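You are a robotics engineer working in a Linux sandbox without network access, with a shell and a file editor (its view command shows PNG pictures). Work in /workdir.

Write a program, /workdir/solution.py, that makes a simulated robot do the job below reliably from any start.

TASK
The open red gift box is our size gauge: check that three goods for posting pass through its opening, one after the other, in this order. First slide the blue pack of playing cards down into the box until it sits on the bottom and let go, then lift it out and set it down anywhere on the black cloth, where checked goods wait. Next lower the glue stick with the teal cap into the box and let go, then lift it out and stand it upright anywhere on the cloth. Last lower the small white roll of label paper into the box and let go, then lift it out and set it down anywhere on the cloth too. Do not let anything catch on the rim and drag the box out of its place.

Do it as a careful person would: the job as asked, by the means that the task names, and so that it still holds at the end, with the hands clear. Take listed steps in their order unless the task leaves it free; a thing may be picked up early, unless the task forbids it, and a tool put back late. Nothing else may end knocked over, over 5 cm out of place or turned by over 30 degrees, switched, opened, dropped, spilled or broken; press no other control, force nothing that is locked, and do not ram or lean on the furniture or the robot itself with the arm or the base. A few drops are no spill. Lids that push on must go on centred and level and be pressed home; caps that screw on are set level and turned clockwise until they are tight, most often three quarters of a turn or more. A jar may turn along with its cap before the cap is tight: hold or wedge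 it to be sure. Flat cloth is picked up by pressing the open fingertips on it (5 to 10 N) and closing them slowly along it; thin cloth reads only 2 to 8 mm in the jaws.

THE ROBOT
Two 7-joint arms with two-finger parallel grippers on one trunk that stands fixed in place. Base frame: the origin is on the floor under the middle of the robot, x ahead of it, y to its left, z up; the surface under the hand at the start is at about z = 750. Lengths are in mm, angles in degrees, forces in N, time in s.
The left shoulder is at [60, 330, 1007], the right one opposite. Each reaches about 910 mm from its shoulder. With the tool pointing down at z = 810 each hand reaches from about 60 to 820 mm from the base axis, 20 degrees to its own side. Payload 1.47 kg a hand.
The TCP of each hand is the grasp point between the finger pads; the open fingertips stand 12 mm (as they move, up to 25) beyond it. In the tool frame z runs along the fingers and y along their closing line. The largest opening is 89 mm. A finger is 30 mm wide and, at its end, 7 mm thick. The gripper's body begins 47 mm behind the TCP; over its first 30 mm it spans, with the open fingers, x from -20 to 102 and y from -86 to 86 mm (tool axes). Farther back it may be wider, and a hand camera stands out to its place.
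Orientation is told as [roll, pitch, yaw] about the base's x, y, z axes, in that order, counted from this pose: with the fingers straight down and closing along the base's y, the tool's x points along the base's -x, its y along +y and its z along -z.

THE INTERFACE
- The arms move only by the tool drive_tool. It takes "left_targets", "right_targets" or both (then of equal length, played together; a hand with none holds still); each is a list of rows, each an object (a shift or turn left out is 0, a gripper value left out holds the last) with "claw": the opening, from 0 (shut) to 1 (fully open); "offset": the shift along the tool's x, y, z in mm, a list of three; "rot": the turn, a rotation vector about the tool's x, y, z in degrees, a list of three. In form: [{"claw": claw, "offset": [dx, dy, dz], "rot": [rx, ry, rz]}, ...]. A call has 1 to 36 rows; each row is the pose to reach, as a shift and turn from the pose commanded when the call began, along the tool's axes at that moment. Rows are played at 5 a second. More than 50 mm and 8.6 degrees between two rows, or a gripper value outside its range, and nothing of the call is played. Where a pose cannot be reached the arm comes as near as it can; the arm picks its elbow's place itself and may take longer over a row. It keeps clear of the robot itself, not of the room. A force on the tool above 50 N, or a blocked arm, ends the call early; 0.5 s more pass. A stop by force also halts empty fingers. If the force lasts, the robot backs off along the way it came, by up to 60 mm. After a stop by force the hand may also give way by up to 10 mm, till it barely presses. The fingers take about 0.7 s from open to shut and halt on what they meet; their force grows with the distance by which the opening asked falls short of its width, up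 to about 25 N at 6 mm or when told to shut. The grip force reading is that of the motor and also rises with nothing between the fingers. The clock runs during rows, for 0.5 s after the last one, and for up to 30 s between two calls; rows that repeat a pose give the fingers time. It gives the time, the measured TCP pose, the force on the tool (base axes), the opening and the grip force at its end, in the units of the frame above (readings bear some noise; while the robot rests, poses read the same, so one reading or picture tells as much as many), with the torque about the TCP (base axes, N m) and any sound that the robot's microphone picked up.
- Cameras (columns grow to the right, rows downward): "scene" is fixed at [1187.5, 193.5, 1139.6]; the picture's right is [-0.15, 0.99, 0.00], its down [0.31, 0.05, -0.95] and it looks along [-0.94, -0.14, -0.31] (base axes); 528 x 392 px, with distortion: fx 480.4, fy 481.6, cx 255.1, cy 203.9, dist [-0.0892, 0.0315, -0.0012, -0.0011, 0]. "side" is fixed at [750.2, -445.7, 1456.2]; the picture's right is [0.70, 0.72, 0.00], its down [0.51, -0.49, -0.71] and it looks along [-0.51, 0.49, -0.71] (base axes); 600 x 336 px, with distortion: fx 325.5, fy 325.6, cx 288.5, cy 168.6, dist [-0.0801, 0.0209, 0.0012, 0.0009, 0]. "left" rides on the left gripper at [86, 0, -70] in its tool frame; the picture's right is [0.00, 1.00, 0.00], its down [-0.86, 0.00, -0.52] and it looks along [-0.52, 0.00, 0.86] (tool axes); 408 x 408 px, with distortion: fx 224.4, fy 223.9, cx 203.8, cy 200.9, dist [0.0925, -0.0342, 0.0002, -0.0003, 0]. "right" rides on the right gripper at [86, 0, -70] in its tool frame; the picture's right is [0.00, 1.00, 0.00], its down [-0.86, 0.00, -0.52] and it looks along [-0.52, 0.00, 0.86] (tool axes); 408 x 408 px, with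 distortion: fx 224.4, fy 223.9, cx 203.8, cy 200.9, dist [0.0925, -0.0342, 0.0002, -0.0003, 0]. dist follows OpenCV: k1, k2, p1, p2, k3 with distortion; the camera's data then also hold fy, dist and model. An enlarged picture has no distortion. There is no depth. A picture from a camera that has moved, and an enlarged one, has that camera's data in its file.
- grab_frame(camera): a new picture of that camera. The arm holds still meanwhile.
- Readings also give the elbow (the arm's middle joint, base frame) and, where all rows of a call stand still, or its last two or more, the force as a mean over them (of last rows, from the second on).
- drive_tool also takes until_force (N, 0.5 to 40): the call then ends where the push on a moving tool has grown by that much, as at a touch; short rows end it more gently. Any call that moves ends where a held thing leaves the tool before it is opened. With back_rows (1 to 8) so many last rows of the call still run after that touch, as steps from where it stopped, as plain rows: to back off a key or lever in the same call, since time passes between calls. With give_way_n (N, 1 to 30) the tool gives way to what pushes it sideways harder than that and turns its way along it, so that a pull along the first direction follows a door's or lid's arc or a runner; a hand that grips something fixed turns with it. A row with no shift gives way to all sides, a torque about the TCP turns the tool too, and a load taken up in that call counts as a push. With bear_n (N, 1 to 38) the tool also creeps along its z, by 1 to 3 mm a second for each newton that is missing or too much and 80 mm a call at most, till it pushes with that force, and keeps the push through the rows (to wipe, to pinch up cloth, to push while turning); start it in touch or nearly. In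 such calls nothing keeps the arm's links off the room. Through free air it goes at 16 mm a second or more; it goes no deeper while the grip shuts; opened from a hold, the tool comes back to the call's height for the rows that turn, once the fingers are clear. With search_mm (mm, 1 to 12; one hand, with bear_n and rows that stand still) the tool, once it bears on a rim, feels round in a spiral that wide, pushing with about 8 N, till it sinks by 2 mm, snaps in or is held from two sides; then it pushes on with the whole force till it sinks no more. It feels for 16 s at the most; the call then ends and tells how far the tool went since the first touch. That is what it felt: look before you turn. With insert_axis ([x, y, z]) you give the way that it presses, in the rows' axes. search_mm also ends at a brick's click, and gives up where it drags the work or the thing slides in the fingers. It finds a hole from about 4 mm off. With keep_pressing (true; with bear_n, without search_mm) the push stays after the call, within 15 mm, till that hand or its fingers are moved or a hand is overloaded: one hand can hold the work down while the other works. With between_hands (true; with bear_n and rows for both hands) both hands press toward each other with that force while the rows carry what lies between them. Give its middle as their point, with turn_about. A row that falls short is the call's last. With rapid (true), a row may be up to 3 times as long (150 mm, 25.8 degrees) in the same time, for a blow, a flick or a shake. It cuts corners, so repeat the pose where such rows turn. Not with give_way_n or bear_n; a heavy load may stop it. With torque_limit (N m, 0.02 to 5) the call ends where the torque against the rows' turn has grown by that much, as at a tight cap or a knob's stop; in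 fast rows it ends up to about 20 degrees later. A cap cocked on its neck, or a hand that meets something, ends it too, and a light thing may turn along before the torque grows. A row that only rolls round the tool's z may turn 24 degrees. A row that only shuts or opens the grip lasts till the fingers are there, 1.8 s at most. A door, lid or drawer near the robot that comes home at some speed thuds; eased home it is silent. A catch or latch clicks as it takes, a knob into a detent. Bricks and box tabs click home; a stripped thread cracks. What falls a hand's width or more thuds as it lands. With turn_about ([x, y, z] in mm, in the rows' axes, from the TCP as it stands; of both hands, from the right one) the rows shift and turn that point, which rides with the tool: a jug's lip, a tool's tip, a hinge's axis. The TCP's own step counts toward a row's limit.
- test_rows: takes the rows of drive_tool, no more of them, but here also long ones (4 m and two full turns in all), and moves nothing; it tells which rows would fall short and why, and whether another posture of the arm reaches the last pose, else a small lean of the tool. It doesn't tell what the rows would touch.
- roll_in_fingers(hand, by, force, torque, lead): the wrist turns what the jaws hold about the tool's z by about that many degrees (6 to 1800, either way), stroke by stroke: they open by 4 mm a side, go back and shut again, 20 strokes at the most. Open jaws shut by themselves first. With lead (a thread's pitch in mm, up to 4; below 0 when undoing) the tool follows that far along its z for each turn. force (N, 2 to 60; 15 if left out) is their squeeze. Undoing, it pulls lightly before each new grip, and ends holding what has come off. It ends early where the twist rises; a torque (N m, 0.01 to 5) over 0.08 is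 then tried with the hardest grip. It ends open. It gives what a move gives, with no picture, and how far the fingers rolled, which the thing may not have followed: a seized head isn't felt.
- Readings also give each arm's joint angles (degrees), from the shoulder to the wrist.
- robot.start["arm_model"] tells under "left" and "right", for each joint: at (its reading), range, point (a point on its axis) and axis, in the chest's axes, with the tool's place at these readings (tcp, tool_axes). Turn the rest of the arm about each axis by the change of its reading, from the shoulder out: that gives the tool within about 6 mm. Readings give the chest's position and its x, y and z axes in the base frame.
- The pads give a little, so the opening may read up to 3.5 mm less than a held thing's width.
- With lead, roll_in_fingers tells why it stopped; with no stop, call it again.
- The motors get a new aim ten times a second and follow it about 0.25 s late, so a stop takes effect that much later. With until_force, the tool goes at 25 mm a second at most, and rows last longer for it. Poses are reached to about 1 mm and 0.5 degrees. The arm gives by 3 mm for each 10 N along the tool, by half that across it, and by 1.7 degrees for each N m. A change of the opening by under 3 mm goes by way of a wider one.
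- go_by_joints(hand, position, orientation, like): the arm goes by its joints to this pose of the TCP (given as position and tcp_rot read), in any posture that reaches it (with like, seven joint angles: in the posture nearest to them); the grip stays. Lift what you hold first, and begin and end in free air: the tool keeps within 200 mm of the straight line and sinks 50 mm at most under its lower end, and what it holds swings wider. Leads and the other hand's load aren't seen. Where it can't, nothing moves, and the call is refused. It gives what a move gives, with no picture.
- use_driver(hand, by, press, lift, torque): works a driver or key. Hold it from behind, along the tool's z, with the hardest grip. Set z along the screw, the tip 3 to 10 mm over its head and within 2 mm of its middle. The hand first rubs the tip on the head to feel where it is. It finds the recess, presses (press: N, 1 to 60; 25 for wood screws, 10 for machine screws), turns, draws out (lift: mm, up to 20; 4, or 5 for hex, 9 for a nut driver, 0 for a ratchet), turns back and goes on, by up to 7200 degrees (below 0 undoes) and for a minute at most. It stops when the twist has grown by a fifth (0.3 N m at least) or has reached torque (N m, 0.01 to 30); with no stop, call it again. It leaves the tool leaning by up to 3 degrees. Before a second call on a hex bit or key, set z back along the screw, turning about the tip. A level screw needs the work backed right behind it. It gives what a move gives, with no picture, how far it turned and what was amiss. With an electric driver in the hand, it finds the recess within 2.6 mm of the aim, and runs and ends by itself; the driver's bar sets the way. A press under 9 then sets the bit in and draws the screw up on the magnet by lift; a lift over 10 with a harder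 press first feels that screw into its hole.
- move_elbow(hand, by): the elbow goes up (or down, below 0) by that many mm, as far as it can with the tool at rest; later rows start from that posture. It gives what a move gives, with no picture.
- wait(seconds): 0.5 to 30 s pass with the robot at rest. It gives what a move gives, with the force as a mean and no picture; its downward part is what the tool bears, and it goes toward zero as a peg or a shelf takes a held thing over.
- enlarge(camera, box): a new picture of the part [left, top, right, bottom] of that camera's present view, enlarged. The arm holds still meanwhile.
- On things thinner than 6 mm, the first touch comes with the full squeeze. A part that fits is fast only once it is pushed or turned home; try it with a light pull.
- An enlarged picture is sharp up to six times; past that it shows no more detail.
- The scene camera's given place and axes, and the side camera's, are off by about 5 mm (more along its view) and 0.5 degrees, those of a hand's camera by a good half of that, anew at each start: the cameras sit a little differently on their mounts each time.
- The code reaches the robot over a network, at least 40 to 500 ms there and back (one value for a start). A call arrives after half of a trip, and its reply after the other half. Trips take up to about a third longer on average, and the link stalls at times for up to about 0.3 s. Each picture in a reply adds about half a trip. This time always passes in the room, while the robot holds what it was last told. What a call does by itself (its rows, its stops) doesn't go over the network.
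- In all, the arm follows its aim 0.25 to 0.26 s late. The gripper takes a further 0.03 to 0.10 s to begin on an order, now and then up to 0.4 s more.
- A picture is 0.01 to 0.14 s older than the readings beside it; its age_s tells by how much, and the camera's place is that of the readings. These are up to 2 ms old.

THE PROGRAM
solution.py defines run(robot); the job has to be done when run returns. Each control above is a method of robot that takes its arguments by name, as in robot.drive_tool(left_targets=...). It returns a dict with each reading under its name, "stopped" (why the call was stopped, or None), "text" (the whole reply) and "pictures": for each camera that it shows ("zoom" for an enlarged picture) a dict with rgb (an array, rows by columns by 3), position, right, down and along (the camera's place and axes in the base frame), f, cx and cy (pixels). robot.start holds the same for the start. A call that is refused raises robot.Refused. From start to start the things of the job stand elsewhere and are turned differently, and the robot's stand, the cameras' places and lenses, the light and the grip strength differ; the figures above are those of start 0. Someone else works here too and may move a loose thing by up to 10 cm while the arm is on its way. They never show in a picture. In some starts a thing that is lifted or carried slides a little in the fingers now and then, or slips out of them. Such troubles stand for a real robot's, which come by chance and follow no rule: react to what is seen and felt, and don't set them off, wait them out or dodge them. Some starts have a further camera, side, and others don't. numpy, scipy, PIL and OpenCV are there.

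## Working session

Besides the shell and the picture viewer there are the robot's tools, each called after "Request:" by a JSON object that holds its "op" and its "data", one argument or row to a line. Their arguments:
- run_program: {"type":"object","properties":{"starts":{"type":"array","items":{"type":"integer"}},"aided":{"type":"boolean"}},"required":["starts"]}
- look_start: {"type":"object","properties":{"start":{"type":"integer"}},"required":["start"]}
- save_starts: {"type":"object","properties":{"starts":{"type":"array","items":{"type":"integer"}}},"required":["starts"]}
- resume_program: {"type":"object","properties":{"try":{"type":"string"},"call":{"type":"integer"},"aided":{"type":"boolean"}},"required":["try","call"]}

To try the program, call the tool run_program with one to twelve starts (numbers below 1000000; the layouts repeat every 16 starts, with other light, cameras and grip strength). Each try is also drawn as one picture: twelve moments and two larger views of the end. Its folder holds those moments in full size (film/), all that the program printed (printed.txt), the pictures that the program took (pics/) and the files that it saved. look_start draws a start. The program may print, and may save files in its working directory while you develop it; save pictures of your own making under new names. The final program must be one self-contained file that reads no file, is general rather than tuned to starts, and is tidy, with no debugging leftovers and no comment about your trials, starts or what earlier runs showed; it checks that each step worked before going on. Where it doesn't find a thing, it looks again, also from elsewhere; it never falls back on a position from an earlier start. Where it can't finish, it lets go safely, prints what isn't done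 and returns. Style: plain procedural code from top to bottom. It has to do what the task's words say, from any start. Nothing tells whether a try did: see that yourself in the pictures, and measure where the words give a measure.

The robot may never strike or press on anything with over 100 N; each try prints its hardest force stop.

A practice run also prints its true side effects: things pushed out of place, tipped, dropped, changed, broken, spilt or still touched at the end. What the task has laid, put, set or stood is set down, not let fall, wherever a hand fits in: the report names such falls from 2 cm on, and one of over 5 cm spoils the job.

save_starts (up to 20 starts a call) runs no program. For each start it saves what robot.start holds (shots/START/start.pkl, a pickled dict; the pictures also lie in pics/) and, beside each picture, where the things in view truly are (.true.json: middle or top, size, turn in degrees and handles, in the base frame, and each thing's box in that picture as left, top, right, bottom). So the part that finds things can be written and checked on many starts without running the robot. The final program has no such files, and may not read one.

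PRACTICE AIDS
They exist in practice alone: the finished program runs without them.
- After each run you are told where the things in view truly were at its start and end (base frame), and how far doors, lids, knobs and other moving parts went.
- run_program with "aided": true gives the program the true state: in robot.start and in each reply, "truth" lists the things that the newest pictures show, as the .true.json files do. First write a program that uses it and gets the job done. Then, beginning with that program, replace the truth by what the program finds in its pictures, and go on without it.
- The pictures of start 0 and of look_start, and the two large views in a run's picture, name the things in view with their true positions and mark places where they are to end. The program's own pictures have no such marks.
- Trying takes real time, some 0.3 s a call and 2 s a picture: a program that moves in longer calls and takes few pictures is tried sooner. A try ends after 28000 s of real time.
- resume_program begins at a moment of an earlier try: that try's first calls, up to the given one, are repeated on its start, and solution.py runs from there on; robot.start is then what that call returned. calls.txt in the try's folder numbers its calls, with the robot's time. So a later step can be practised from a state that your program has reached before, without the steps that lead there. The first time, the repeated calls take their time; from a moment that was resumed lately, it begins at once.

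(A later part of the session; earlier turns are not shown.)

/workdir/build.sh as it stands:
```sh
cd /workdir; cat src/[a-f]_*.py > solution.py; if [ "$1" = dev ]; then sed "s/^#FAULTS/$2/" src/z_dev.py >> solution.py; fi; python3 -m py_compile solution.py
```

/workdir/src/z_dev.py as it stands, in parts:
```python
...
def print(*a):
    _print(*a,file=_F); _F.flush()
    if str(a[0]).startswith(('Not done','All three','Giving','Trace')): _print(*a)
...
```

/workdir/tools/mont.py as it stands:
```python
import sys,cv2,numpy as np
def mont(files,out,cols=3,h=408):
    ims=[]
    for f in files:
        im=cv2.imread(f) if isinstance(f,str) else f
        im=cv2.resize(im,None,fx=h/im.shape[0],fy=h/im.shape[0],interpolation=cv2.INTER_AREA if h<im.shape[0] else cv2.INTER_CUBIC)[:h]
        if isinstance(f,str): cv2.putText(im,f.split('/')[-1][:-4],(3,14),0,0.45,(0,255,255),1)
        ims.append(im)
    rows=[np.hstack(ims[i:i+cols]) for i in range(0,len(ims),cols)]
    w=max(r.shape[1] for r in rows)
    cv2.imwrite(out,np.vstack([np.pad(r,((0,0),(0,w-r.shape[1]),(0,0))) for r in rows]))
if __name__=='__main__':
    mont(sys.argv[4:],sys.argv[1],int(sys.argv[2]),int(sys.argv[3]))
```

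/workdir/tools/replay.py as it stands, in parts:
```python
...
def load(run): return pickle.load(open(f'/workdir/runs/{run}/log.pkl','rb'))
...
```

```bash
cd /workdir; cat src/f_job.py src/z_dev.py; cat tools/sum.sh
```

```text
# ---------------------------------------------------------------- taking and setting down

def differs(a, b, shift, twist):
    period = RESTS[a["name"]][a["rest"]][1]
    turned = period and abs(wrap(a["yaw"] - b["yaw"], period)) > twist
    return a["rest"] != b["rest"] or turned or apart(a["at"], b["at"]) > shift


def pick_up(state, name, grip):
    """Check from above that the thing is still there, then come down round it and shut the fingers."""
    hand, yaw, tilt, thing = grip["hand"], grip["yaw"], grip["tilt"], state["things"][name]
    travel(state, hand, at_height(grip["tcp"] if tilt == 0 else thing["at"], TABLE + 150), yaw, opening=grip["opening"])
    if name not in look(state, hand) or differs(state["things"][name], thing, 10, 8):
        raise Setback(WORDS[name] + " is not where it was a moment ago")
    if clearance(obstacles(state, without=name), grip["tcp"], yaw, tilt, grip["opening"]) < 0:
        raise Setback("something is in the fingers' way")
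    top = max(corners(thing)[:, 2].max(), RIM if apart(thing["at"], state["things"]["box"]["at"]) < 160 else TABLE)
    if tilt:
        travel(state, hand, at_height(grip["tcp"], TABLE + 150), yaw, tilt)
    move_exactly(state, hand, at_height(grip["tcp"], top + 12 + hand_parts(grip["opening"], tilt)[0][4]), yaw, tilt)
    if move(state, hand, grip["tcp"], yaw, tilt, pace=5.0, touch=4.0):
        if tool_pose(state, hand)[0][2] > grip["tcp"][2] + 4:
            raise Setback("the fingers met something above " + WORDS[name])

    set_fingers(state, hand, 0.0)
    width = opening_of(state, hand)
    if abs(width - grip["width"]) > 4.5:
        set_fingers(state, hand, grip["opening"])
        raise Setback("the fingers closed to %.0f mm on %s" % (width, WORDS[name]))
    hold = hold_from(thing, tool_pose(state, hand)[0], tool_axes(yaw, tilt))
    state["held"] = dict(hold, hand=hand, width=width, rest=grip["rest"])


def nudge(state, hand, name):
    """Draw a thing that the fingers cannot get round into the open."""
    thing = state["things"][name]
    plan = plan_nudge(state, hand, thing)
    if plan is None:
        raise Setback("no hand can take " + WORDS[name])
    tcp, yaw, draw = np.array(plan[1]), plan[2], np.array(plan[3])
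    above = at_height(tcp, max(corners(thing)[:, 2].max(), RIM) + 12 + tip_length(0))
    travel(state, hand, at_height(tcp, TABLE + 150), yaw, opening=0.0)
    move_exactly(state, hand, above, yaw)
    move(state, hand, tcp - [0, 0, 5], yaw, pace=2.5, touch=2.0)
    shift = tool_pose(state, hand)[1].T @ draw
    drive(state, hand, [{"offset": (share * shift).tolist()} for share in np.r_[0, np.linspace(0, 1, 18), 1, 1]], bear_n=3.0)
    move(state, hand, tool_pose(state, hand)[0] + [0, 0, 8], yaw, pace=3.0)
    thing["unsure"] = True


def lower_to_touch(state, hand, xy, yaw, tilt, ground):
    """Lower the load gently until it bears. Tells whether it then stands on the ground, and not on something else."""
    held = state["held"]
    tcp = landing(held, xy, yaw, ground)
    move_exactly(state, hand, at_height(tcp, tool_pose(state, hand)[0][2]), yaw, tilt)
    for height, pace, force in ((RIM - ground + 6, 5.0, 3.0), (6.0, 5.0, 3.0), (-15.0, 1.5, 2.5)):
        if tool_pose(state, hand)[0][2] > tcp[2] + height and move(state, hand, tcp + [0, 0, height], yaw, tilt, pace=pace, touch=force):
            break
    else:
        return False
    if tool_pose(state, hand)[0][2] - tcp[2] > 14:
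        look(state, hand)
    return tool_pose(state, hand)[0][2] - landing(held, xy, yaw, ground)[2] <= 14


def let_go(state, hand, ground, play=7.0):
    held, (tcp, axes) = state["held"], tool_pose(state, hand)
    state["held"] = None
    set_fingers(state, hand, held["width"] + 2 * play)
    direction = axes @ held["axes"] @ RESTS[held["name"]][held["rest"]][0].T
    state["things"][held["name"]] = resting(held["name"], held["rest"], tcp + axes @ held["at"],
                                            heading(direction[:, 0]), ground)
    if opening_of(state, hand) < held["width"] + 4:
        set_fingers(state, hand, held["width"] + 2 * play)
    rise(state, hand, TABLE + 150)


def set_down(state, hand, goal):
    """Carry the held thing to the goal, check the place and the hold from above it, lower the thing and let go."""
    held = state["held"]
    for _ in range(6):
        place = plan_landing(state, hand, held, goal)
        if place is None:
            raise Setback("there is no room for " + WORDS[held["name"]])
        xy, yaw, ground, box = place["xy"], place["yaw"], place["ground"], state["things"]["box"]
        tilt = levelling_tilt(held)
        travel(state, hand, landing(held, xy, yaw, ground + 40), yaw, tilt)
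        seen = look(state, hand)
        if goal == "box":
            if "box" not in seen:
                search(state, "box")
            if "box" not in seen or differs(state["things"]["box"], box, 8, 4):
                continue
            xy, yaw = state["things"]["box"]["at"][:2], yaw + wrap(state["things"]["box"]["yaw"] - box["yaw"], 180)
        elif goal == "cloth" and cloth_depth(state)[cell_of(xy)] < 25:
            continue
        tcp = landing(held, xy, yaw, ground)
        if abs(levelling_tilt(held) - tilt) > 1 or clearance(obstacles(state), tcp, yaw, tilt, held["width"] + 12, held) < 1:
            continue
        if lower_to_touch(state, hand, xy, yaw, tilt, ground):
            let_go(state, hand, ground, 7.0 if goal == "box" else 10.0)
            return
    raise Setback(WORDS[held["name"]] + " could not be lowered into its place")


def put_away_safely(state):
    """Set down whatever is held, on a free place or else right where it is, and lift the hands clear."""
    if state["held"]:
        hand = state["held"]["hand"]
        try:
            set_down(state, hand, "table")
        except Setback:
            if state["held"]:
                here, axes = tool_pose(state, hand)
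                move(state, hand, at_height(here, TABLE), *yaw_and_tilt(axes), pace=4.0, touch=3.0)
                let_go(state, hand, TABLE)
    for hand in HANDS:
        rise(state, hand, TABLE + 150)


def rests_at(state, name, goal):
    thing = state["things"][name]
    if goal == "box":
        return beyond_wall(footprint(thing), state["things"]["box"]).max() < 3 and thing["ground"] == FLOOR
    if goal == "cloth":
        on_cloth = (cloth_depth(state)[cell_of(footprint(thing))] > 0).all()
        return bool(on_cloth) and (name != "glue" or thing["rest"] == "upright")
    return True


def transfer(state, name, goal):
    """One try at moving a thing towards the goal. Tells whether it was set down there and is seen to rest there."""
    things = state["things"]
    for needed in ("box", name):
        if things[needed].get("unsure"):
            search(state, needed)
    plan = plan_transfer(state, name, goal)
    hand = plan["hand"] if plan else min(HANDS, key=lambda hand: apart(things[name]["at"], SHOULDER[hand]))
    if hand not in state["mount"]:
        calibrate(state, hand, name)
        return False

    before = things[name]
    yaw = plan["yaw"] if plan else bearing(hand, before["at"]) + 180
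    if name not in look_from_above(state, hand, before["at"], yaw, opening=plan["opening"] if plan else FULL_OPEN):
        search(state, name)
        return False
    plan = plan_transfer(state, name, goal)
    if differs(things[name], before, 20, 20) or (plan and plan["hand"] != hand):
        return False
    if plan is None:
        nudge(state, hand, name)
        return False

    pick_up(state, name, plan)
    state["trodden"].append(before["at"][:2])
    set_down(state, hand, plan["target"])
    if name not in look_from_above(state, hand, things[name]["at"], yaw_and_tilt(tool_pose(state, hand)[1])[0]):
        search(state, name)
    return plan["target"] == goal and rests_at(state, name, goal)


def bring(state, name, goal):
    """Bring a thing to the box or the cloth, through whatever setbacks."""
    for _ in range(16):
        try:
            put_away_safely(state)
            if transfer(state, name, goal):
                return
        except Setback as setback:
            print("Setback:", setback)
    raise Setback(WORDS[name] + " could not be brought to the " + goal)


# ---------------------------------------------------------------- the job

def run(robot):
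    state = {"robot": robot, "now": robot.start, "things": {}, "held": None, "active": None, "mount": {}, "tone": {},
             "map": np.full(GRID.shape[:2], UNSEEN, np.uint8), "trodden": []}
    steps = [(name, goal) for name in GOODS for goal in ("box", "cloth")]
    try:
        for hand in HANDS:
            take_in(state, hand, robot.start["pictures"][hand])
        survey_cloth(state)
        for name in ("box",) + GOODS:
            if name not in state["things"]:
                search(state, name)
            state["trodden"].append(state["things"][name]["at"][:2])
        while steps:
            bring(state, *steps[0])
            steps.pop(0)
    except (Setback, robot.Refused) as trouble:
        print("Giving up:", trouble)
    put_away_safely(state)
    for hand in HANDS:
        rise(state, hand, TABLE + 220)
    for name, goal in steps:
        print("Not done: bringing", WORDS[name], "to the", goal)
    if not steps:
        print("All three goods have passed through the box and wait on the cloth.")


# ======== development wrapper ========
import pickle as _pk, time as _time, traceback as _tb
_N={'cards':'pack of cards','glue':'glue stick','roll':'thermal label roll','box':'gift box'}
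_F=open('dev.txt','w'); _print=print
def print(*a):
    _print(*a,file=_F); _F.flush()
    if str(a[0]).startswith(('Not done','All three','Giving','Trace')): _print(*a)
_LOG=[]; _T={}; _last={}
def _truth(r):
    out={}
    for t in r.get('truth',[]) or []:
        for k,n in _N.items():
            if t['name']==n and 'centre' in t: out[k]=t
    return out
class _Robot:
    def __init__(s,r): s.r=r; s.start=r.start; s.Refused=r.Refused; s.n=0; _last['truth']=_truth(r.start)
    def __getattr__(s,k):
        f=getattr(s.r,k)
        def g(**a):
            s.n+=1; r=f(**a)
            if k in('grab_frame','enlarge'): _last['truth']=_truth(r)
            if r.get('stopped') and 'as much as was asked' not in r['stopped']: print('   #%d STOP'%s.n,r.get('clock'),r['stopped'][:90])
            for kk,v in r.items():
                if any(w in kk for w in('sound','heard','micro','short')): print('   #%d'%s.n,kk,v)
            return r
        return g
_take_in=take_in
def take_in(state,hand,picture):
    import copy
    snap={k:copy.deepcopy(v) for k,v in state.items() if k not in('robot','now')}
    snap['now']={k:v for k,v in state['now'].items() if k not in('pictures','truth','text')}
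    t0=_time.process_time(); view,seen=_take_in(state,hand,picture); T=_last['truth']
    _LOG.append(dict(state=snap,hand=hand,pic=picture,truth=T,call=state['robot'].n))
    s='L%d #%d %.0fs %s %s w%.0f'%(len(_LOG)-1,state['robot'].n,state['now']['clock'],hand[0],np.round(view['tcp']).astype(int).tolist(),opening_of(state,hand))
    for n in sorted(seen):
        c=state['things'][n]; t=T.get(n)
        if t: s+=' | %s%s %.0f,%.0f'%(n,'' if c['rest']==list(RESTS[n])[0] else '/'+c['rest'],*(c['at']-t['centre'])[:2])+('' if c['rest']=='upright' else ' %.0f°'%wrap(c['yaw']-t['yaw'],180))
        else: s+=' | %s%s @%.0f,%.0f'%(n,'' if c['rest']==list(RESTS[n])[0] else '/'+c['rest'],*c['at'][:2])
    h=state['held']
    if h:
        s+=' || held %s x%.1f z%.1f p%.1f'%(h['name'],h['at'][0],h['at'][2],levelling_tilt(h))
        if 'measured' in h: m=h['measured']; s+=' [fit x%.1f z%.1f p%.1f f%.2f]'%(m[0][0],m[0][2],levelling_tilt(dict(h,axes=m[1])),m[2])
        t=T.get(h['name'])
        if t: e=view['tool'].T@(np.array(t['centre'])-view['tcp']); s+=' (true x%.1f z%.1f t%s)'%(e[0],e[2],t['tilt'])
    print(s)
    for n,t in T.items():
        if n in _T and not(h and h['name']==n) and _T[n][1] and apart(t['centre'],_T[n][0]['centre'])>4: print('   MOVED',n,_T[n][0]['centre'],'->',t['centre'],t['yaw'],t['tilt'])
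        _T[n]=(t,not(h and h['name']==n))
    if h and h['name'] in _T: _T[h['name']]=(_T[h['name']][0],False)
    return view,seen
def _wrap(name,show=True):
    f=globals()[name]
    def g(state,*a,**k):
        r=f(state,*a,**k)
        if name=='plan_transfer':
            q=r and '%s %s/%s yaw%.0f tilt%.0f open%.0f v%.1f'%tuple(r[z] for z in('hand','target','rest','yaw','tilt','opening','value'))
            if q!=_last.get('plan'): print('   plan',*a,'->',q)
            _last['plan']=q; return r
        print('  ',name,*[x for x in a if isinstance(x,str)],'->',(round(r,1) if isinstance(r,float) else r), np.round(state['mount'].get(a[0],0),1) if name=='calibrate' else '')
        return r
    globals()[name]=g
for _n in ('plan_transfer','calibrate','search','bring','nudge'): _wrap(_n)
_move=move; _E=[]
def move(state,hand,goal,*a,**k):
    r=_move(state,hand,goal,*a,**k)
    if not r:
        e=np.linalg.norm(tool_pose(state,hand)[0]-goal); _E.append(e)
        J=state['now'][hand+'_joint angles']
        if e>3.5 or abs(J[6])>168 or state['now'][hand+'_elbow'][2]<1050: print('   #%d move err %.1f'%(state['robot'].n,e),np.round(goal),J)
    return r
_ltt=lower_to_touch
def lower_to_touch(state,hand,xy,yaw,tilt,ground):
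    h=state['held']
    if _last.get('fault')==h['name'] and ground==FLOOR:
        _last['fault']=None; rng=_last['rng']
        d=rng.uniform(*FAULT_R)*unit(rng.uniform(0,360)); p=tool_pose(state,hand)[0]+d
        print('   FAULT drop',h['name'],np.round(d))
        move(state,hand,p,yaw+rng.uniform(-30,30),tilt+(rng.uniform(-8,8) if h['name']=='glue' else 0))
        state['robot'].drive_tool(**{hand+'_targets':[{'claw':min(1,(h['width']+25)/89)}]*3})
        set_fingers(state,hand,0)
    z=landing(h,xy,yaw,ground)[2]; r=_ltt(state,hand,xy,yaw,tilt,ground)
    print('   lower_to_touch',hand,'->','%.1f%s'%(tool_pose(state,hand)[0][2]-z,'' if r else 'X')); return r
FAULTS=[]; FAULT_R=(0,60)
#FAULTS
_bring=bring
def bring(state,name,goal):
    if not FAULTS: return _bring(state,name,goal)
    _last['rng']=np.random.default_rng(int(abs(state['robot'].start['left_position'][1])*100+abs(state['robot'].start['left_wrist_force'][0])*1e4))
    for n in FAULTS:
        if n in _last.get('dead',()): continue
        try: _last['fault']=n; _bring(state,n,'box'); _bring(state,n,'cloth')
        except Setback as e: print('Giving up on',n); _last['dead']=_last.get('dead',())+(n,)
    put_away_safely(state); raise _Over()
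class _Over(Exception): pass
_run=run
def run(robot):
    try: _run(_Robot(robot))
    except _Over: pass
    except Exception: print(_tb.format_exc())
    finally:
        print('move err rms %.1f max %.1f'%(np.sqrt(np.mean(np.square(_E))),max(_E)))
        _pk.dump(_LOG,open('log.pkl','wb'))
for d in /workdir/runs/$1_start*; do echo "== $(basename $d) looks $(grep -c '^L' $d/dev.txt)"; grep -E "Setback|STOP|MOVED|move err [0-9]|search|shared|table/|Giving|Trace|nudge|FAULT" $d/dev.txt | cut -c1-150; grep held $d/dev.txt | python3 -c "
import sys,re
for l in sys.stdin:
    m=re.search(r'held (\w+) x(\S+) z(\S+) p(\S+).*true x(\S+) z(\S+) t(\d+)',l)
    if m and (int(m[7])>2 or abs(float(m[2])-float(m[5]))>3 or abs(float(m[3])-float(m[6]))>3 or (m[1]=='cards' and float(m[6])>15)): print('   ',l.split()[0],l.split('||')[1].strip())
"; grep lower_to $d/dev.txt | awk '{printf "%s ",$4} END {print ""}'; done
```

```bash
cd /workdir; sh build.sh dev "FAULTS=['roll','cards']*3; FAULT_R=(15,70)"; tail -30 solution.py | head -12; ls runs | tail -20
```

```text
    h=state['held']
    if _last.get('fault')==h['name'] and ground==FLOOR:
        _last['fault']=None; rng=_last['rng']
        d=rng.uniform(*FAULT_R)*unit(rng.uniform(0,360)); p=tool_pose(state,hand)[0]+d
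        print('   FAULT drop',h['name'],np.round(d))
        move(state,hand,p,yaw+rng.uniform(-30,30),tilt+(rng.uniform(-8,8) if h['name']=='glue' else 0))
        state['robot'].drive_tool(**{hand+'_targets':[{'claw':min(1,(h['width']+25)/89)}]*3})
        set_fingers(state,hand,0)
    z=landing(h,xy,yaw,ground)[2]; r=_ltt(state,hand,xy,yaw,tilt,ground)
    print('   lower_to_touch',hand,'->','%.1f%s'%(tool_pose(state,hand)[0][2]-z,'' if r else 'X')); return r
FAULTS=[]; FAULT_R=(0,60)
FAULTS=['roll','cards']*3; FAULT_R=(15,70)
005_start0
005_start1
006_start0
006_start1
006_start2
006_start3
007_start10
007_start11
007_start4
007_start5
007_start6
007_start7
007_start8
007_start9
008_start0
008_start2
008_start3
009_start1
009_start6
009_start8
```

Request:
{"op": "run_program", "data": {
  "starts": [1,8,12,13],
  "aided": true
}}

```text
start 1: the program ran to its end; ended at 1227 s after 678 calls; force stops 0; side effects: none; picture: runs/010_start1/film.png
truly, at the start (base frame, mm): pack of cards middle [382.0, -39.0, 759.0], turned 54.0 degrees; gift box top [308.0, 127.0, 754.0], turned -155.0 degrees; work cloth middle [667.0, -139.0, 751.0]; glue stick middle [296.0, -52.0, 798.0], turned -104.0 degrees; gift box middle [308.0, 127.0, 771.0], turned -155.0 degrees; thermal label roll middle [357.0, 442.0, 766.0], turned 122.0 degrees
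truly, at the end (base frame, mm): pack of cards middle [430.0, -135.0, 759.0], turned -17.0 degrees; gift box top [308.0, 127.0, 754.0], turned -155.0 degrees; work cloth middle [667.0, -139.0, 751.0]; glue stick middle [296.0, -52.0, 798.0], turned -104.0 degrees; gift box middle [308.0, 127.0, 771.0], turned -155.0 degrees; thermal label roll middle [616.0, -13.0, 767.0], turned 103.0 degrees; pen case lid middle [761.0, -46.0, 772.0], turned to -0.0 degrees (shut 0.0, open 115.0); pen case middle [761.0, -46.0, 757.0], turned -90.0 degrees; rosy sticker pack middle [738.0, 139.0, 789.0], turned -135.0 degrees; pebble sticker pack middle [727.0, 153.0, 783.0], turned -135.0 degrees; landscape sticker pack middle [742.0, 146.0, 788.0], turned -135.0 degrees; checked sticker pack middle [706.0, 190.0, 777.0], turned -135.0 degrees; memo flag pack middle [791.0, 76.0, 751.0], turned -161.0 degrees; eraser middle [839.0, -30.0, 756.0], turned -72.0 degrees; bear sticker book middle [739.0, 164.0, 777.0], turned -135.0 degrees; toadstool sticker book middle [726.0, 177.0, 776.0], turned -135.0 degrees
truly, parts that move: pen case lid turns from 0 (shut) to 115 (open) degrees: -0 at the start, -0 to -0 on the way, -0 at the end; resin lamp switch slides from 0 (shut) to 12 (open) mm: 0 at the start, 0 to 0 on the way, 0 at the end; resin lamp drawer slides from 0 (shut) to 105 (open) mm: 0 at the start, 0 to 0 on the way, 0 at the end
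Giving up on cards

start 8: the program ran to its end; ended at 779 s after 489 calls; force stops 0; side effects: label roll was dropped, not set down; thermal label roll was let fall 10 cm into its place; picture: runs/010_start8/film.png
truly, at the start (base frame, mm): pack of cards middle [457.0, -300.0, 759.0], turned -59.0 degrees; gift box top [491.0, 147.0, 754.0], turned 93.0 degrees; work cloth middle [667.0, -189.0, 751.0]; glue stick middle [301.0, -91.0, 798.0], turned 11.0 degrees; gift box middle [491.0, 147.0, 771.0], turned 93.0 degrees; thermal label roll middle [380.0, 159.0, 766.0], turned -32.0 degrees
truly, at the end (base frame, mm): pack of cards middle [431.0, -171.0, 759.0], turned -111.0 degrees; gift box top [491.0, 147.0, 754.0], turned 93.0 degrees; work cloth middle [667.0, -189.0, 751.0]; glue stick middle [301.0, -91.0, 798.0], turned 11.0 degrees; gift box middle [491.0, 147.0, 771.0], turned 93.0 degrees; thermal label roll middle [473.0, 193.0, 770.0], turned 3.0 degrees; pen case lid middle [761.0, -96.0, 772.0], turned to -0.0 degrees (shut 0.0, open 115.0); pen case middle [761.0, -96.0, 757.0], turned -90.0 degrees; rosy sticker pack middle [738.0, 89.0, 789.0], turned -135.0 degrees; pebble sticker pack middle [727.0, 103.0, 783.0], turned -135.0 degrees
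truly, parts that move: pen case lid turns from 0 (shut) to 115 (open) degrees: -0 at the start, -0 to -0 on the way, -0 at the end; resin lamp switch slides from 0 (shut) to 12 (open) mm: 0 at the start, 0 to 0 on the way, 0 at the end
Giving up on roll
Giving up on cards

start 12: the program ran to its end; ended at 572 s after 360 calls; force stops 0; side effects: label roll was dropped, not set down; thermal label roll was let fall 5 cm into its place; picture: runs/010_start12/film.png
truly, at the start (base frame, mm): pack of cards middle [352.0, -163.0, 759.0], turned -38.0 degrees; gift box top [353.0, 115.0, 754.0], turned 59.0 degrees; work cloth middle [667.0, -139.0, 751.0]; glue stick middle [397.0, -391.0, 798.0], turned 16.0 degrees; gift box middle [353.0, 115.0, 771.0], turned 59.0 degrees; thermal label roll middle [345.0, 508.0, 766.0], turned -42.0 degrees; checked sticker pack middle [706.0, 190.0, 777.0], turned -135.0 degrees; rosebud sticker pack middle [715.0, 203.0, 777.0], turned -135.0 degrees; star sticker book middle [714.0, 189.0, 775.0], turned -135.0 degrees; posy sticker pack middle [718.0, 196.0, 778.0], turned -135.0 degrees; tulip sticker pack middle [716.0, 208.0, 776.0], turned -135.0 degrees; night sticker pack middle [714.0, 215.0, 771.0], turned -135.0 degrees; pebble sticker pack middle [727.0, 153.0, 783.0], turned -135.0 degrees; lilac sticker pack middle [711.0, 218.0, 769.0], turned -135.0 degrees; sprig sticker pack middle [720.0, 203.0, 776.0], turned -135.0 degrees; pond sticker pack middle [711.0, 220.0, 769.0], turned -135.0 degrees
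truly, at the end (base frame, mm): pack of cards middle [350.0, -101.0, 759.0], turned -37.0 degrees; gift box top [353.0, 115.0, 754.0], turned 59.0 degrees; work cloth middle [667.0, -139.0, 751.0]; glue stick middle [397.0, -391.0, 798.0], turned 16.0 degrees; gift box middle [353.0, 115.0, 771.0], turned 59.0 degrees; thermal label roll middle [362.0, 128.0, 780.0], turned -52.0 degrees
truly, parts that move: pen case lid turns from 0 (shut) to 115 (open) degrees: -0 at the start, -0 to -0 on the way, -0 at the end; resin lamp switch slides from 0 (shut) to 12 (open) mm: 0 at the start, 0 to 0 on the way, 0 at the end; resin lamp drawer slides from 0 (shut) to 105 (open) mm: 0 at the start, 0 to 0 on the way, 0 at the end
Giving up on roll
Giving up on cards

start 13: the program ran to its end; ended at 1412 s after 844 calls; force stops 0; side effects: gift box was pushed out of place; label roll was dropped, not set down; thermal label roll was let fall 7 cm into its place; picture: runs/010_start13/film.png
truly, at the start (base frame, mm): pack of cards middle [462.0, -88.0, 759.0], turned -83.0 degrees; gift box top [387.0, 50.0, 754.0], turned 22.0 degrees; work cloth middle [667.0, -139.0, 751.0]; glue stick middle [343.0, -168.0, 798.0], turned 87.0 degrees; gift box middle [387.0, 50.0, 771.0], turned 22.0 degrees; thermal label roll middle [451.0, 253.0, 766.0], turned -128.0 degrees; checked sticker pack middle [706.0, 190.0, 777.0], turned -135.0 degrees; star sticker book middle [714.0, 189.0, 775.0], turned -135.0 degrees; pebble sticker pack middle [727.0, 153.0, 783.0], turned -135.0 degrees; rosebud sticker pack middle [715.0, 203.0, 777.0], turned -135.0 degrees; posy sticker pack middle [718.0, 196.0, 778.0], turned -135.0 degrees; tulip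 sticker pack middle [716.0, 208.0, 776.0], turned -135.0 degrees; rosy sticker pack middle [738.0, 139.0, 789.0], turned -135.0 degrees; sprig sticker pack middle [720.0, 203.0, 776.0], turned -135.0 degrees; toadstool sticker book middle [726.0, 177.0, 776.0], turned -135.0 degrees; bunny sticker pack middle [733.0, 184.0, 784.0], turned -135.0 degrees
truly, at the end (base frame, mm): pack of cards middle [434.0, 241.0, 763.0], turned -110.0 degrees; gift box top [448.0, 267.0, 754.0], turned 70.0 degrees; work cloth middle [668.0, -139.0, 751.0]; glue stick middle [343.0, -168.0, 798.0], turned 87.0 degrees; gift box middle [448.0, 267.0, 771.0], turned 70.0 degrees; thermal label roll middle [345.0, 0.0, 766.0], turned 115.0 degrees; checked sticker pack middle [706.0, 190.0, 777.0], turned -135.0 degrees; pebble sticker pack middle [727.0, 153.0, 783.0], turned -135.0 degrees; star sticker book middle [714.0, 189.0, 775.0], turned -135.0 degrees; rosebud sticker pack middle [715.0, 203.0, 777.0], turned -135.0 degrees; posy sticker pack middle [718.0, 196.0, 778.0], turned -135.0 degrees; rosy sticker pack middle [738.0, 139.0, 789.0], turned -135.0 degrees; toadstool sticker book middle [726.0, 177.0, 776.0], turned -135.0 degrees; tulip sticker pack middle [716.0, 208.0, 776.0], turned -135.0 degrees; lilac sticker pack middle [711.0, 218.0, 769.0], turned -135.0 degrees; night sticker pack middle [714.0, 215.0, 771.0], turned -135.0 degrees
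truly, parts that move: pen case lid turns from 0 (shut) to 115 (open) degrees: -0 at the start, -0 to -0 on the way, -0 at the end
Giving up on cards
Giving up on roll
```

```bash
cd /workdir; for s in 1 8 12 13; do echo "== $s"; grep -nE "Setback|STOP|MOVED|Giving|Trace|nudge|FAULT|bring|search" runs/010_start$s/dev.txt | cut -c1-130 | uniq -f1 -c | head -48; done
```

```text
== 1
      1 5:   search glue -> None 
      1 16:   FAULT drop roll [ 10. -16.   0.]
      1 17:Setback: the label roll slipped out of the fingers
      1 19:   search roll -> None 
      1 27:   bring roll box -> None 
      1 34:   bring roll cloth -> None 
      1 40:   FAULT drop cards [-58.  -9.   0.]
      1 41:Setback: the pack of cards slipped out of the fingers
      1 43:   search cards -> None 
      1 50:   bring cards box -> None 
      1 62:   bring cards cloth -> None 
      1 68:   FAULT drop roll [  4. -25.   0.]
      1 69:Setback: the label roll slipped out of the fingers
      1 71:   search roll -> None 
      1 79:   bring roll box -> None 
      1 86:   bring roll cloth -> None 
      1 91:   FAULT drop cards [  6. -39.   0.]
      1 92:Setback: the pack of cards slipped out of the fingers
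      1 94:   search cards -> None 
      1 97:   nudge left cards -> None 
      1 99:   MOVED cards [299.0, 115.0, 782.0] -> [307.0, 128.0, 763.0] 25.0 0
      1 100:   search cards -> None 
      1 108:   bring cards box -> None 
      1 116:   bring cards cloth -> None 
      1 122:   FAULT drop roll [ 32. -50.   0.]
      1 123:Setback: the label roll slipped out of the fingers
      1 125:   search roll -> None 
      1 133:   bring roll box -> None 
      1 141:   bring roll cloth -> None 
      1 147:   FAULT drop cards [25. 22.  0.]
     16 148:Setback: the right arm fell short of a pose
      1 290:Giving up on cards
== 8
      1 13:Setback: the fingers met something above the label roll
      1 16:   MOVED roll [380.0, 159.0, 766.0] -> [375.0, 213.0, 766.0] 96.0 150
      1 27:   FAULT drop roll [-3. 16.  0.]
      1 28:Setback: the label roll slipped out of the fingers
      1 30:   search roll -> None 
      1 38:   bring roll box -> None 
      1 46:   bring roll cloth -> None 
      1 52:   FAULT drop cards [20. 58.  0.]
      1 53:Setback: the pack of cards slipped out of the fingers
      1 55:   search cards -> None 
      1 63:   bring cards box -> None 
      1 71:   bring cards cloth -> None 
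      1 77:   FAULT drop roll [-12. -62.   0.]
      1 78:Setback: the label roll slipped out of the fingers
      1 81:   search roll -> None 
      8 86:Setback: the label roll is not where it was a moment ago
      1 135:Giving up on roll
      1 233:Giving up on cards
== 12
      1 11:   search roll -> None 
      1 21:Setback: the fingers closed to 0 mm on the label roll
      1 23:   MOVED roll [345.0, 508.0, 766.0] -> [329.0, 421.0, 766.0] -124.0 175
      1 29:   FAULT drop roll [-25.  31.   0.]
      1 30:Setback: the label roll slipped out of the fingers
     12 33:   search roll -> None 
      1 80:Giving up on roll
      1 173:Giving up on cards
== 13
      1 15:   FAULT drop roll [ -7. -26.   0.]
      1 16:Setback: the label roll slipped out of the fingers
      1 18:   search roll -> None 
      1 41:Setback: the label roll could not be lowered into its place
      1 53:   bring roll box -> None 
      1 61:   bring roll cloth -> None 
      1 67:   FAULT drop cards [-39. -24.   0.]
      1 68:Setback: the pack of cards slipped out of the fingers
      1 70:   search cards -> None 
      1 76:   MOVED box [386.0, 53.0, 771.0] -> [419.0, 56.0, 830.0] 22.0 0
      1 78:   MOVED box [419.0, 56.0, 830.0] -> [342.0, 75.0, 890.0] -149.0 15
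      1 79:Setback: there is no room for the pack of cards
      1 81:   MOVED box [342.0, 75.0, 890.0] -> [398.0, 186.0, 890.0] -154.0 15
      1 83:   MOVED box [398.0, 186.0, 890.0] -> [427.0, 241.0, 890.0] -145.0 15
      1 85:   MOVED box [427.0, 241.0, 890.0] -> [410.0, -216.0, 892.0] 138.0 15
      1 88:   MOVED box [410.0, -216.0, 892.0] -> [407.0, -219.0, 771.0] 138.0 0
      1 91:   search box -> None 
      1 103:   MOVED box [407.0, -219.0, 771.0] -> [327.0, -14.0, 886.0] -147.0 0
      1 105:   MOVED box [327.0, -14.0, 886.0] -> [500.0, -75.0, 863.0] -12.0 0
      1 106:Setback: there is no room for the pack of cards
      1 114:   search cards -> None 
      1 120:   MOVED box [500.0, -75.0, 772.0] -> [529.0, -86.0, 834.0] -12.0 1
      1 122:   MOVED box [529.0, -86.0, 834.0] -> [613.0, -133.0, 871.0] -12.0 4
      1 124:   MOVED box [613.0, -133.0, 871.0] -> [634.0, -192.0, 1005.0] 21.0 1
      1 126:   MOVED box [634.0, -192.0, 1005.0] -> [523.0, -189.0, 1007.0] -69.0 0
      1 128:   MOVED box [523.0, -189.0, 1007.0] -> [528.0, -76.0, 1005.0] -159.0 1
      1 129:   search box -> None 
      1 130:Setback: there is no room for the pack of cards
      1 132:   MOVED box [528.0, -76.0, 1005.0] -> [418.0, 92.0, 882.0] -52.0 11
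      1 134:   MOVED box [418.0, 92.0, 882.0] -> [518.0, 209.0, 879.0] 63.0 12
      1 136:   MOVED box [518.0, 209.0, 879.0] -> [445.0, 268.0, 881.0] 71.0 12
      1 152:   search cards -> None 
      8 174:Setback: the pack of cards is not to be found
      1 327:Giving up on cards
      1 333:   #558 STOP 993.0 stopped in row 12 (left hand): the held thing left the tool; the commanded pose is now the
      1 334:Setback: the label roll slipped out of the fingers
      1 336:   MOVED roll [617.0, -16.0, 767.0] -> [362.0, 3.0, 766.0] 118.0 47
      1 337:   search roll -> None 
      1 377:   #688 STOP 1183.6 stopped in row 6 (left hand): the held thing left the tool; the commanded pose is now the 
      1 378:Setback: the label roll slipped out of the fingers
      1 380:   search roll -> None 
      1 428:Giving up on roll
```

```bash
cd /workdir; head -30 runs/010_start8/dev.txt | cut -c1-200; echo; head -45 runs/010_start12/dev.txt | cut -c1-200; ls runs/010_start8 runs/010_start8/film | head -40
```

```text
L0 #0 0s r [416, -202, 1090] w89 | cards -0,-1 2° | glue -2,2
L1 #0 0s l [353, 170, 1110] w89 | box 0,-3 -0° | glue 2,-5 | roll 3,-2 -0°
L2 #3 8s r [641, -244, 1019] w89 | cards -2,0 0°
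   plan roll box -> right box/lying yaw-32 tilt0 open55 v13.4
L3 #5 11s r [532, 108, 917] w89 | box -2,2 0°
L4 #7 17s r [447, 186, 915] w89 | box 1,-3 -0° | roll -1,-2 -0°
L5 #9 20s r [546, 96, 916] w89 | box -1,-3 0° | roll -3,-1 -2°
   calibrate right roll -> None [-3.1 -1.3  2. ]
   plan roll box -> right box/lying yaw-214 tilt0 open55 v14.0
L6 #11 23s r [332, 188, 901] w55 | roll 1,1 -0°
   plan roll box -> right box/lying yaw-212 tilt0 open55 v13.6
L7 #13 25s r [380, 161, 899] w55 | box -1,0 0° | roll -1,1 0°
Setback: the fingers met something above the label roll
   plan roll box -> right box/lying yaw-212 tilt0 open55 v13.8
L8 #20 37s r [332, 188, 901] w55 | roll -1,2 0°
   MOVED roll [380.0, 159.0, 766.0] -> [375.0, 213.0, 766.0] 96.0 150
   plan roll box -> left box/lying yaw-264 tilt0 open55 v13.1
L9 #24 49s l [510, 198, 915] w89 | box 3,1 -0° | roll 4,3 -1°
L10 #26 55s l [474, 97, 915] w89 | box -2,0 -1° | cards 3,3 -1° | glue -3,1 | roll -2,1 -1°
L11 #28 58s l [517, 215, 914] w89 | box -2,1 -0° | roll -2,0 -2°
   calibrate left roll -> None [ 1.4  2.6 -1. ]
   plan roll box -> left box/lying yaw-86 tilt0 open55 v13.6
L12 #30 60s l [377, 158, 900] w55 | box -0,1 -1° | roll 1,1 0°
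   plan roll box -> left box/lying yaw-84 tilt0 open55 v13.3
L13 #32 63s l [375, 213, 899] w55 | box -1,1 -1° | roll 1,0 -1°
L14 #40 78s l [491, 148, 851] w31 | box 1,1 -0° || held roll x-0.5 z12.2 p0.0 (true x-1.6 z12.3 t149)
   FAULT drop roll [-3. 16.  0.]
Setback: the label roll slipped out of the fingers
L15 #47 88s l [425, 187, 1010] w37 | box 1,-0 -1° | roll 2,1 -1°
   search roll -> None 

L0 #0 0s r [408, -218, 1044] w89 | cards -0,2 -0° | glue -0,1
L1 #0 0s l [428, 177, 1069] w89 | box -3,-1 -0°
L2 #3 7s r [640, -196, 1020] w89
L3 #5 12s r [294, -94, 1009] w89 | cards -0,-0 -1° | glue 1,-3
L4 #7 15s r [481, 22, 1011] w89 | box 1,-0 0° | cards -0,-0 0°
L5 #9 18s r [610, -283, 1009] w89 | cards 1,5 0° | glue -2,-0
L6 #11 21s r [370, -300, 1009] w89 | cards -0,-0 1° | glue -1,-1
L7 #13 24s r [318, -508, 1009] w89 | cards 1,1 4° | glue -0,1
L8 #15 27s r [557, -564, 1011] w89 | glue -2,3
L9 #18 34s l [294, 95, 1009] w89 | box 4,-1 -0° | roll 4,7 -0°
   search roll -> None 
   plan roll box -> left box/lying yaw-222 tilt0 open55 v14.2
L10 #20 38s l [390, 160, 915] w89 | box -0,-2 1°
L11 #22 44s l [319, 68, 916] w89 | box 1,2 1°
L12 #24 47s l [398, 178, 913] w89 | box 2,2 0°
   calibrate left roll -> None [-1.6  0.6 -1.2]
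   plan roll box -> left box/lying yaw-42 tilt0 open55 v14.4
L13 #26 51s l [387, 477, 901] w55 | roll 0,0 0°
   plan roll box -> left box/lying yaw-42 tilt0 open55 v14.5
L14 #28 53s l [346, 509, 899] w55 | roll 1,-1 0°
Setback: the fingers closed to 0 mm on the label roll
L15 #35 65s l [388, 471, 901] w55 | roll -1,-2 -0°
   MOVED roll [345.0, 508.0, 766.0] -> [329.0, 421.0, 766.0] -124.0 175
   plan roll box -> left box/lying yaw236 tilt0 open55 v14.2
L16 #37 69s l [299, 373, 899] w55 | box 2,-4 0° | roll 2,1 1°
   plan roll box -> left box/lying yaw237 tilt0 open55 v14.5
L17 #39 71s l [330, 424, 900] w55 | roll 1,0 -0°
L18 #45 83s l [353, 112, 851] w32 | box 2,-0 -0° || held roll x1.3 z11.2 p0.0 (true x-1.8 z11.0 t174)
   FAULT drop roll [-25.  31.   0.]
Setback: the label roll slipped out of the fingers
L19 #52 93s l [271, 181, 1010] w38 | box 1,-0 -1°
L20 #54 98s l [291, 87, 1011] w38 | box 1,2 -0° | cards -0,-2 -1° | glue 4,-11 | roll 8,-12 -18°
   search roll -> None 
   plan roll box -> left box/lying yaw-250 tilt0 open47 v5.8
L21 #56 103s l [351, 167, 899] w47 | box 1,-3 0° | roll/upright 1,1
   plan roll box -> left box/upright yaw60 tilt0 open55 v9.6
L22 #58 106s l [390, 176, 901] w55 | box 0,-0 -1°
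L23 #60 109s l [401, 185, 1010] w55 | box -0,-1 0°
L24 #62 113s l [306, 168, 1010] w55 | box 3,-2 -0° | roll/upright 3,-0
   search roll -> None 
   plan roll box -> left box/upright yaw60 tilt0 open55 v10.0
L25 #64 117s l [392, 175, 900] w55 | box 1,-1 0°
L26 #66 120s l [402, 184, 1010] w55 | box 0,-1 0° | roll/upright 0,-1
   search roll -> None 
   plan roll box -> left box/upright yaw60 tilt0 open55 v9.5
runs/010_start8:
calls.txt
dev.txt
film
film.png
log.pkl
pics
printed.txt
solution.py

runs/010_start8/film:
00_0s.png
01_29s.png
02_72s.png
03_96s.png
04_138s.png
05_182s.png
06_258s.png
07_324s.png
08_448s.png
09_553s.png
10_720s.png
11_779s.png
```

```bash
cd /workdir; head -45 runs/010_start8/calls.txt | cut -c1-220; cat tools/replay.py
```

```text
1 4.8 s drive_tool
2 7.5 s drive_tool
3 7.5 s grab_frame
4 11.1 s drive_tool
5 11.2 s grab_frame
6 17.4 s drive_tool
7 17.5 s grab_frame
8 19.7 s drive_tool
9 19.8 s grab_frame
10 22.7 s drive_tool
11 23.1 s grab_frame
12 25.0 s drive_tool
13 25.1 s grab_frame
14 27.1 s drive_tool
15 28.9 s drive_tool
16 30.6 s drive_tool
17 32.7 s drive_tool
18 34.9 s drive_tool
19 36.7 s drive_tool
20 36.8 s grab_frame
21 38.8 s drive_tool
22 45.2 s drive_tool
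23 49.0 s drive_tool
24 49.0 s grab_frame
25 55.4 s drive_tool
26 55.5 s grab_frame
27 57.8 s drive_tool
28 57.9 s grab_frame
29 60.4 s drive_tool
30 60.5 s grab_frame
31 62.6 s drive_tool
32 62.7 s grab_frame
33 64.8 s drive_tool
34 66.6 s drive_tool
35 68.3 s drive_tool
36 70.9 s drive_tool
37 72.3 s drive_tool
38 74.3 s drive_tool
39 78.0 s drive_tool
40 78.1 s grab_frame
41 80.5 s drive_tool
42 82.0 s drive_tool
43 83.4 s drive_tool
44 84.8 s drive_tool
45 86.6 s drive_tool
import sys,pickle,copy; sys.path.insert(0,'/workdir/tools')
from mont import mont
exec(''.join(open(f).read() for f in sorted(__import__('glob').glob('/workdir/src/[a-f]_*.py'))))
def load(run): return pickle.load(open(f'/workdir/runs/{run}/log.pkl','rb'))
def replay(l):
    state=copy.deepcopy(l['state']); state['robot']=None
    if state['held']: pass
    for t in state['things'].values(): t.setdefault('lean',(0,0))
    view,seen=take_in(state,l['hand'],l['pic']); return state,view,seen
def overlay(view,things=()):
    R=view['rates']; im=np.zeros(view['size']+(3,),np.uint8)+60
    im[view['wood']]=(40,80,120); im[view['dark']]=(20,20,20)
    im[R['lining']>0]=(170,170,170); im[R['paper']>0]=(255,255,255); im[R['red']>0]=(0,0,255); im[R['blue']>0]=(255,80,0); im[R['teal']>0]=(160,200,0); im[~view['shown']]=(90,0,90)
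    return draw(im,view,things)
def draw(im,view,things):
    for t in things:
        for _,p in PARTS[t['name']]:
            cv2.polylines(im,[cv2.convexHull(np.round(np.clip(project(view,p@t['axes'].T+t['at']),-2000,2000)).astype(np.int32))],True,(0,255,255),1)
    return im
def undist(pic):
    K=np.array([[pic['f'],0,pic['cx']],[0,pic.get('fy',pic['f']),pic['cy']],[0,0,1]]); K2=K.copy(); K2[1,1]=K[0,0]
    return cv2.undistort(pic['rgb'][:,:,::-1].copy(),K,np.array(pic.get('dist',np.zeros(5)),float),None,K2)
def mapim(state):
    im=np.array([(90,0,90),(40,80,120),(20,20,20),(255,255,255),(0,120,0)],np.uint8)[state['map']]
    im=cv2.resize(im,None,fx=2,fy=2,interpolation=0)
    for p in obstacles(state): im[tuple(2*np.array(cell_of(p)))]=(0,0,255)
    return im
if __name__=='__main__':
    L=load(sys.argv[1]); ims=[]
    for a in sys.argv[2:]:
        i=int(a.rstrip('mcr')); state,view,seen=replay(L[i])
        th=[state['things'][n] for n in seen]+([carried(state['held'],view)] if state['held'] else [])
        print(i,{n:[t['rest']]+[round(float(t[k]),2) for k in('seen','fill','spill','alone')] for n,t in state['things'].items() if n in seen})
        im=mapim(state) if 'm' in a else overlay(view,th) if 'c' in a else undist(L[i]['pic']) if 'r' in a else draw(undist(L[i]['pic']),view,th)
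        cv2.putText(im,a,(3,20),0,0.7,(0,255,0),2); ims.append(im)
    mont(ims,'/workdir/out/a.png',4,330)
```

```bash
cd /workdir; python3 - <<'E'
import pickle
for r,idx in (('010_start8',(1,6,7,8)),('010_start12',(9,13,14,15))):
    L=pickle.load(open(f'runs/{r}/log.pkl','rb'))
    for i in idx: print(r,i,L[i]['call'],{k:v for k,v in L[i]['truth'].get('roll',{}).items() if k not in('name','box')})
E
python3 tools/replay.py 010_start8 6 7 8 13; cp out/a.png out/b.png; python3 tools/replay.py 010_start12 14 15 21 22 23 24 25 26
```

```text
010_start8 1 0 {'centre': [380.0, 159.0, 766.0], 'size': [52.0, 31.0, 31.0], 'yaw': -32.0, 'tilt': 0, 'foot_top_z': [750.0, 781.0]}
010_start8 6 11 {'centre': [380.0, 159.0, 766.0], 'size': [52.0, 31.0, 31.0], 'yaw': -32.0, 'tilt': 0, 'foot_top_z': [750.0, 781.0]}
010_start8 7 13 {'centre': [380.0, 159.0, 766.0], 'size': [52.0, 31.0, 31.0], 'yaw': -32.0, 'tilt': 0, 'foot_top_z': [750.0, 781.0]}
010_start8 8 20 {'centre': [375.0, 213.0, 766.0], 'size': [52.0, 31.0, 31.0], 'yaw': 96.0, 'tilt': 150, 'foot_top_z': [744.0, 787.0]}
010_start12 9 18 {'centre': [345.0, 508.0, 766.0], 'size': [52.0, 31.0, 31.0], 'yaw': -42.0, 'tilt': 0, 'foot_top_z': [750.0, 781.0]}
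010_start12 13 26 {'centre': [345.0, 508.0, 766.0], 'size': [52.0, 31.0, 31.0], 'yaw': -42.0, 'tilt': 0, 'foot_top_z': [750.0, 781.0]}
010_start12 14 28 {'centre': [345.0, 508.0, 766.0], 'size': [52.0, 31.0, 31.0], 'yaw': -42.0, 'tilt': 0, 'foot_top_z': [750.0, 781.0]}
010_start12 15 35 {'centre': [329.0, 421.0, 766.0], 'size': [52.0, 31.0, 31.0], 'yaw': -124.0, 'tilt': 175, 'foot_top_z': [749.0, 783.0]}
6 {'roll': ['lying', 1.0, 1.0, 0.0, 1.0]}
7 {'box': ['flat', 0.47, 0.93, 0.0, 0.98], 'roll': ['lying', 1.0, 1.0, 0.0, 1.0]}
8 {'roll': ['lying', 1.0, 0.94, 0.0, 1.0]}
13 {'box': ['flat', 0.8, 0.9, 0.0, 1.0], 'roll': ['lying', 1.0, 1.0, 0.0, 1.0]}
14 {'roll': ['lying', 1.0, 1.0, 0.0, 0.98]}
15 {'roll': ['lying', 1.0, 1.0, 0.0, 0.88]}
21 {'box': ['flat', 0.94, 0.91, 0.03, 0.84], 'roll': ['upright', 1.0, 0.5, 0.15, 1.0]}
22 {'box': ['flat', 0.71, 0.9, 0.0, 0.97]}
23 {'box': ['flat', 0.79, 0.9, 0.0, 1.0]}
24 {'box': ['flat', 1.0, 0.88, 0.0, 1.0], 'roll': ['upright', 1.0, 0.77, 0.08, 1.0]}
25 {'box': ['flat', 0.73, 0.91, 0.0, 0.95]}
26 {'box': ['flat', 0.8, 0.9, 0.0, 1.0], 'roll': ['upright', 1.0, 0.77, 0.09, 1.0]}
```

View /workdir/out/a.png

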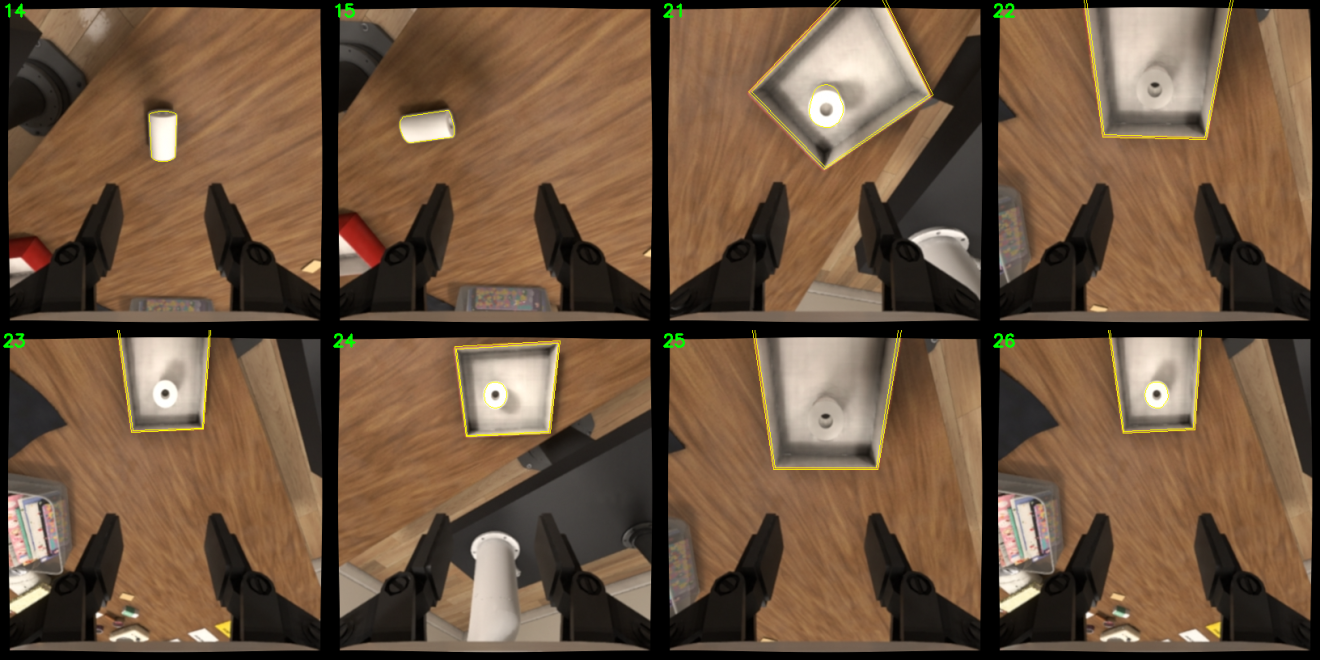

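```bash
cd /workdir; grep -B3 -A1 "MOVED" runs/009_start8/dev.txt | head -30 | cut -c1-170; grep -c MOVED runs/00[5-7]*/dev.txt; python3 -c "
from PIL import Image; im=Image.open('runs/010_start8/film/01_29s.png'); print(im.size)"
```

```text
runs/006_start0/dev.txt:0
runs/006_start1/dev.txt:0
runs/006_start2/dev.txt:0
runs/006_start3/dev.txt:0
runs/007_start10/dev.txt:4
runs/007_start11/dev.txt:0
runs/007_start4/dev.txt:0
runs/007_start5/dev.txt:0
runs/007_start6/dev.txt:0
runs/007_start7/dev.txt:0
runs/007_start8/dev.txt:0
runs/007_start9/dev.txt:0
(640, 400)
```

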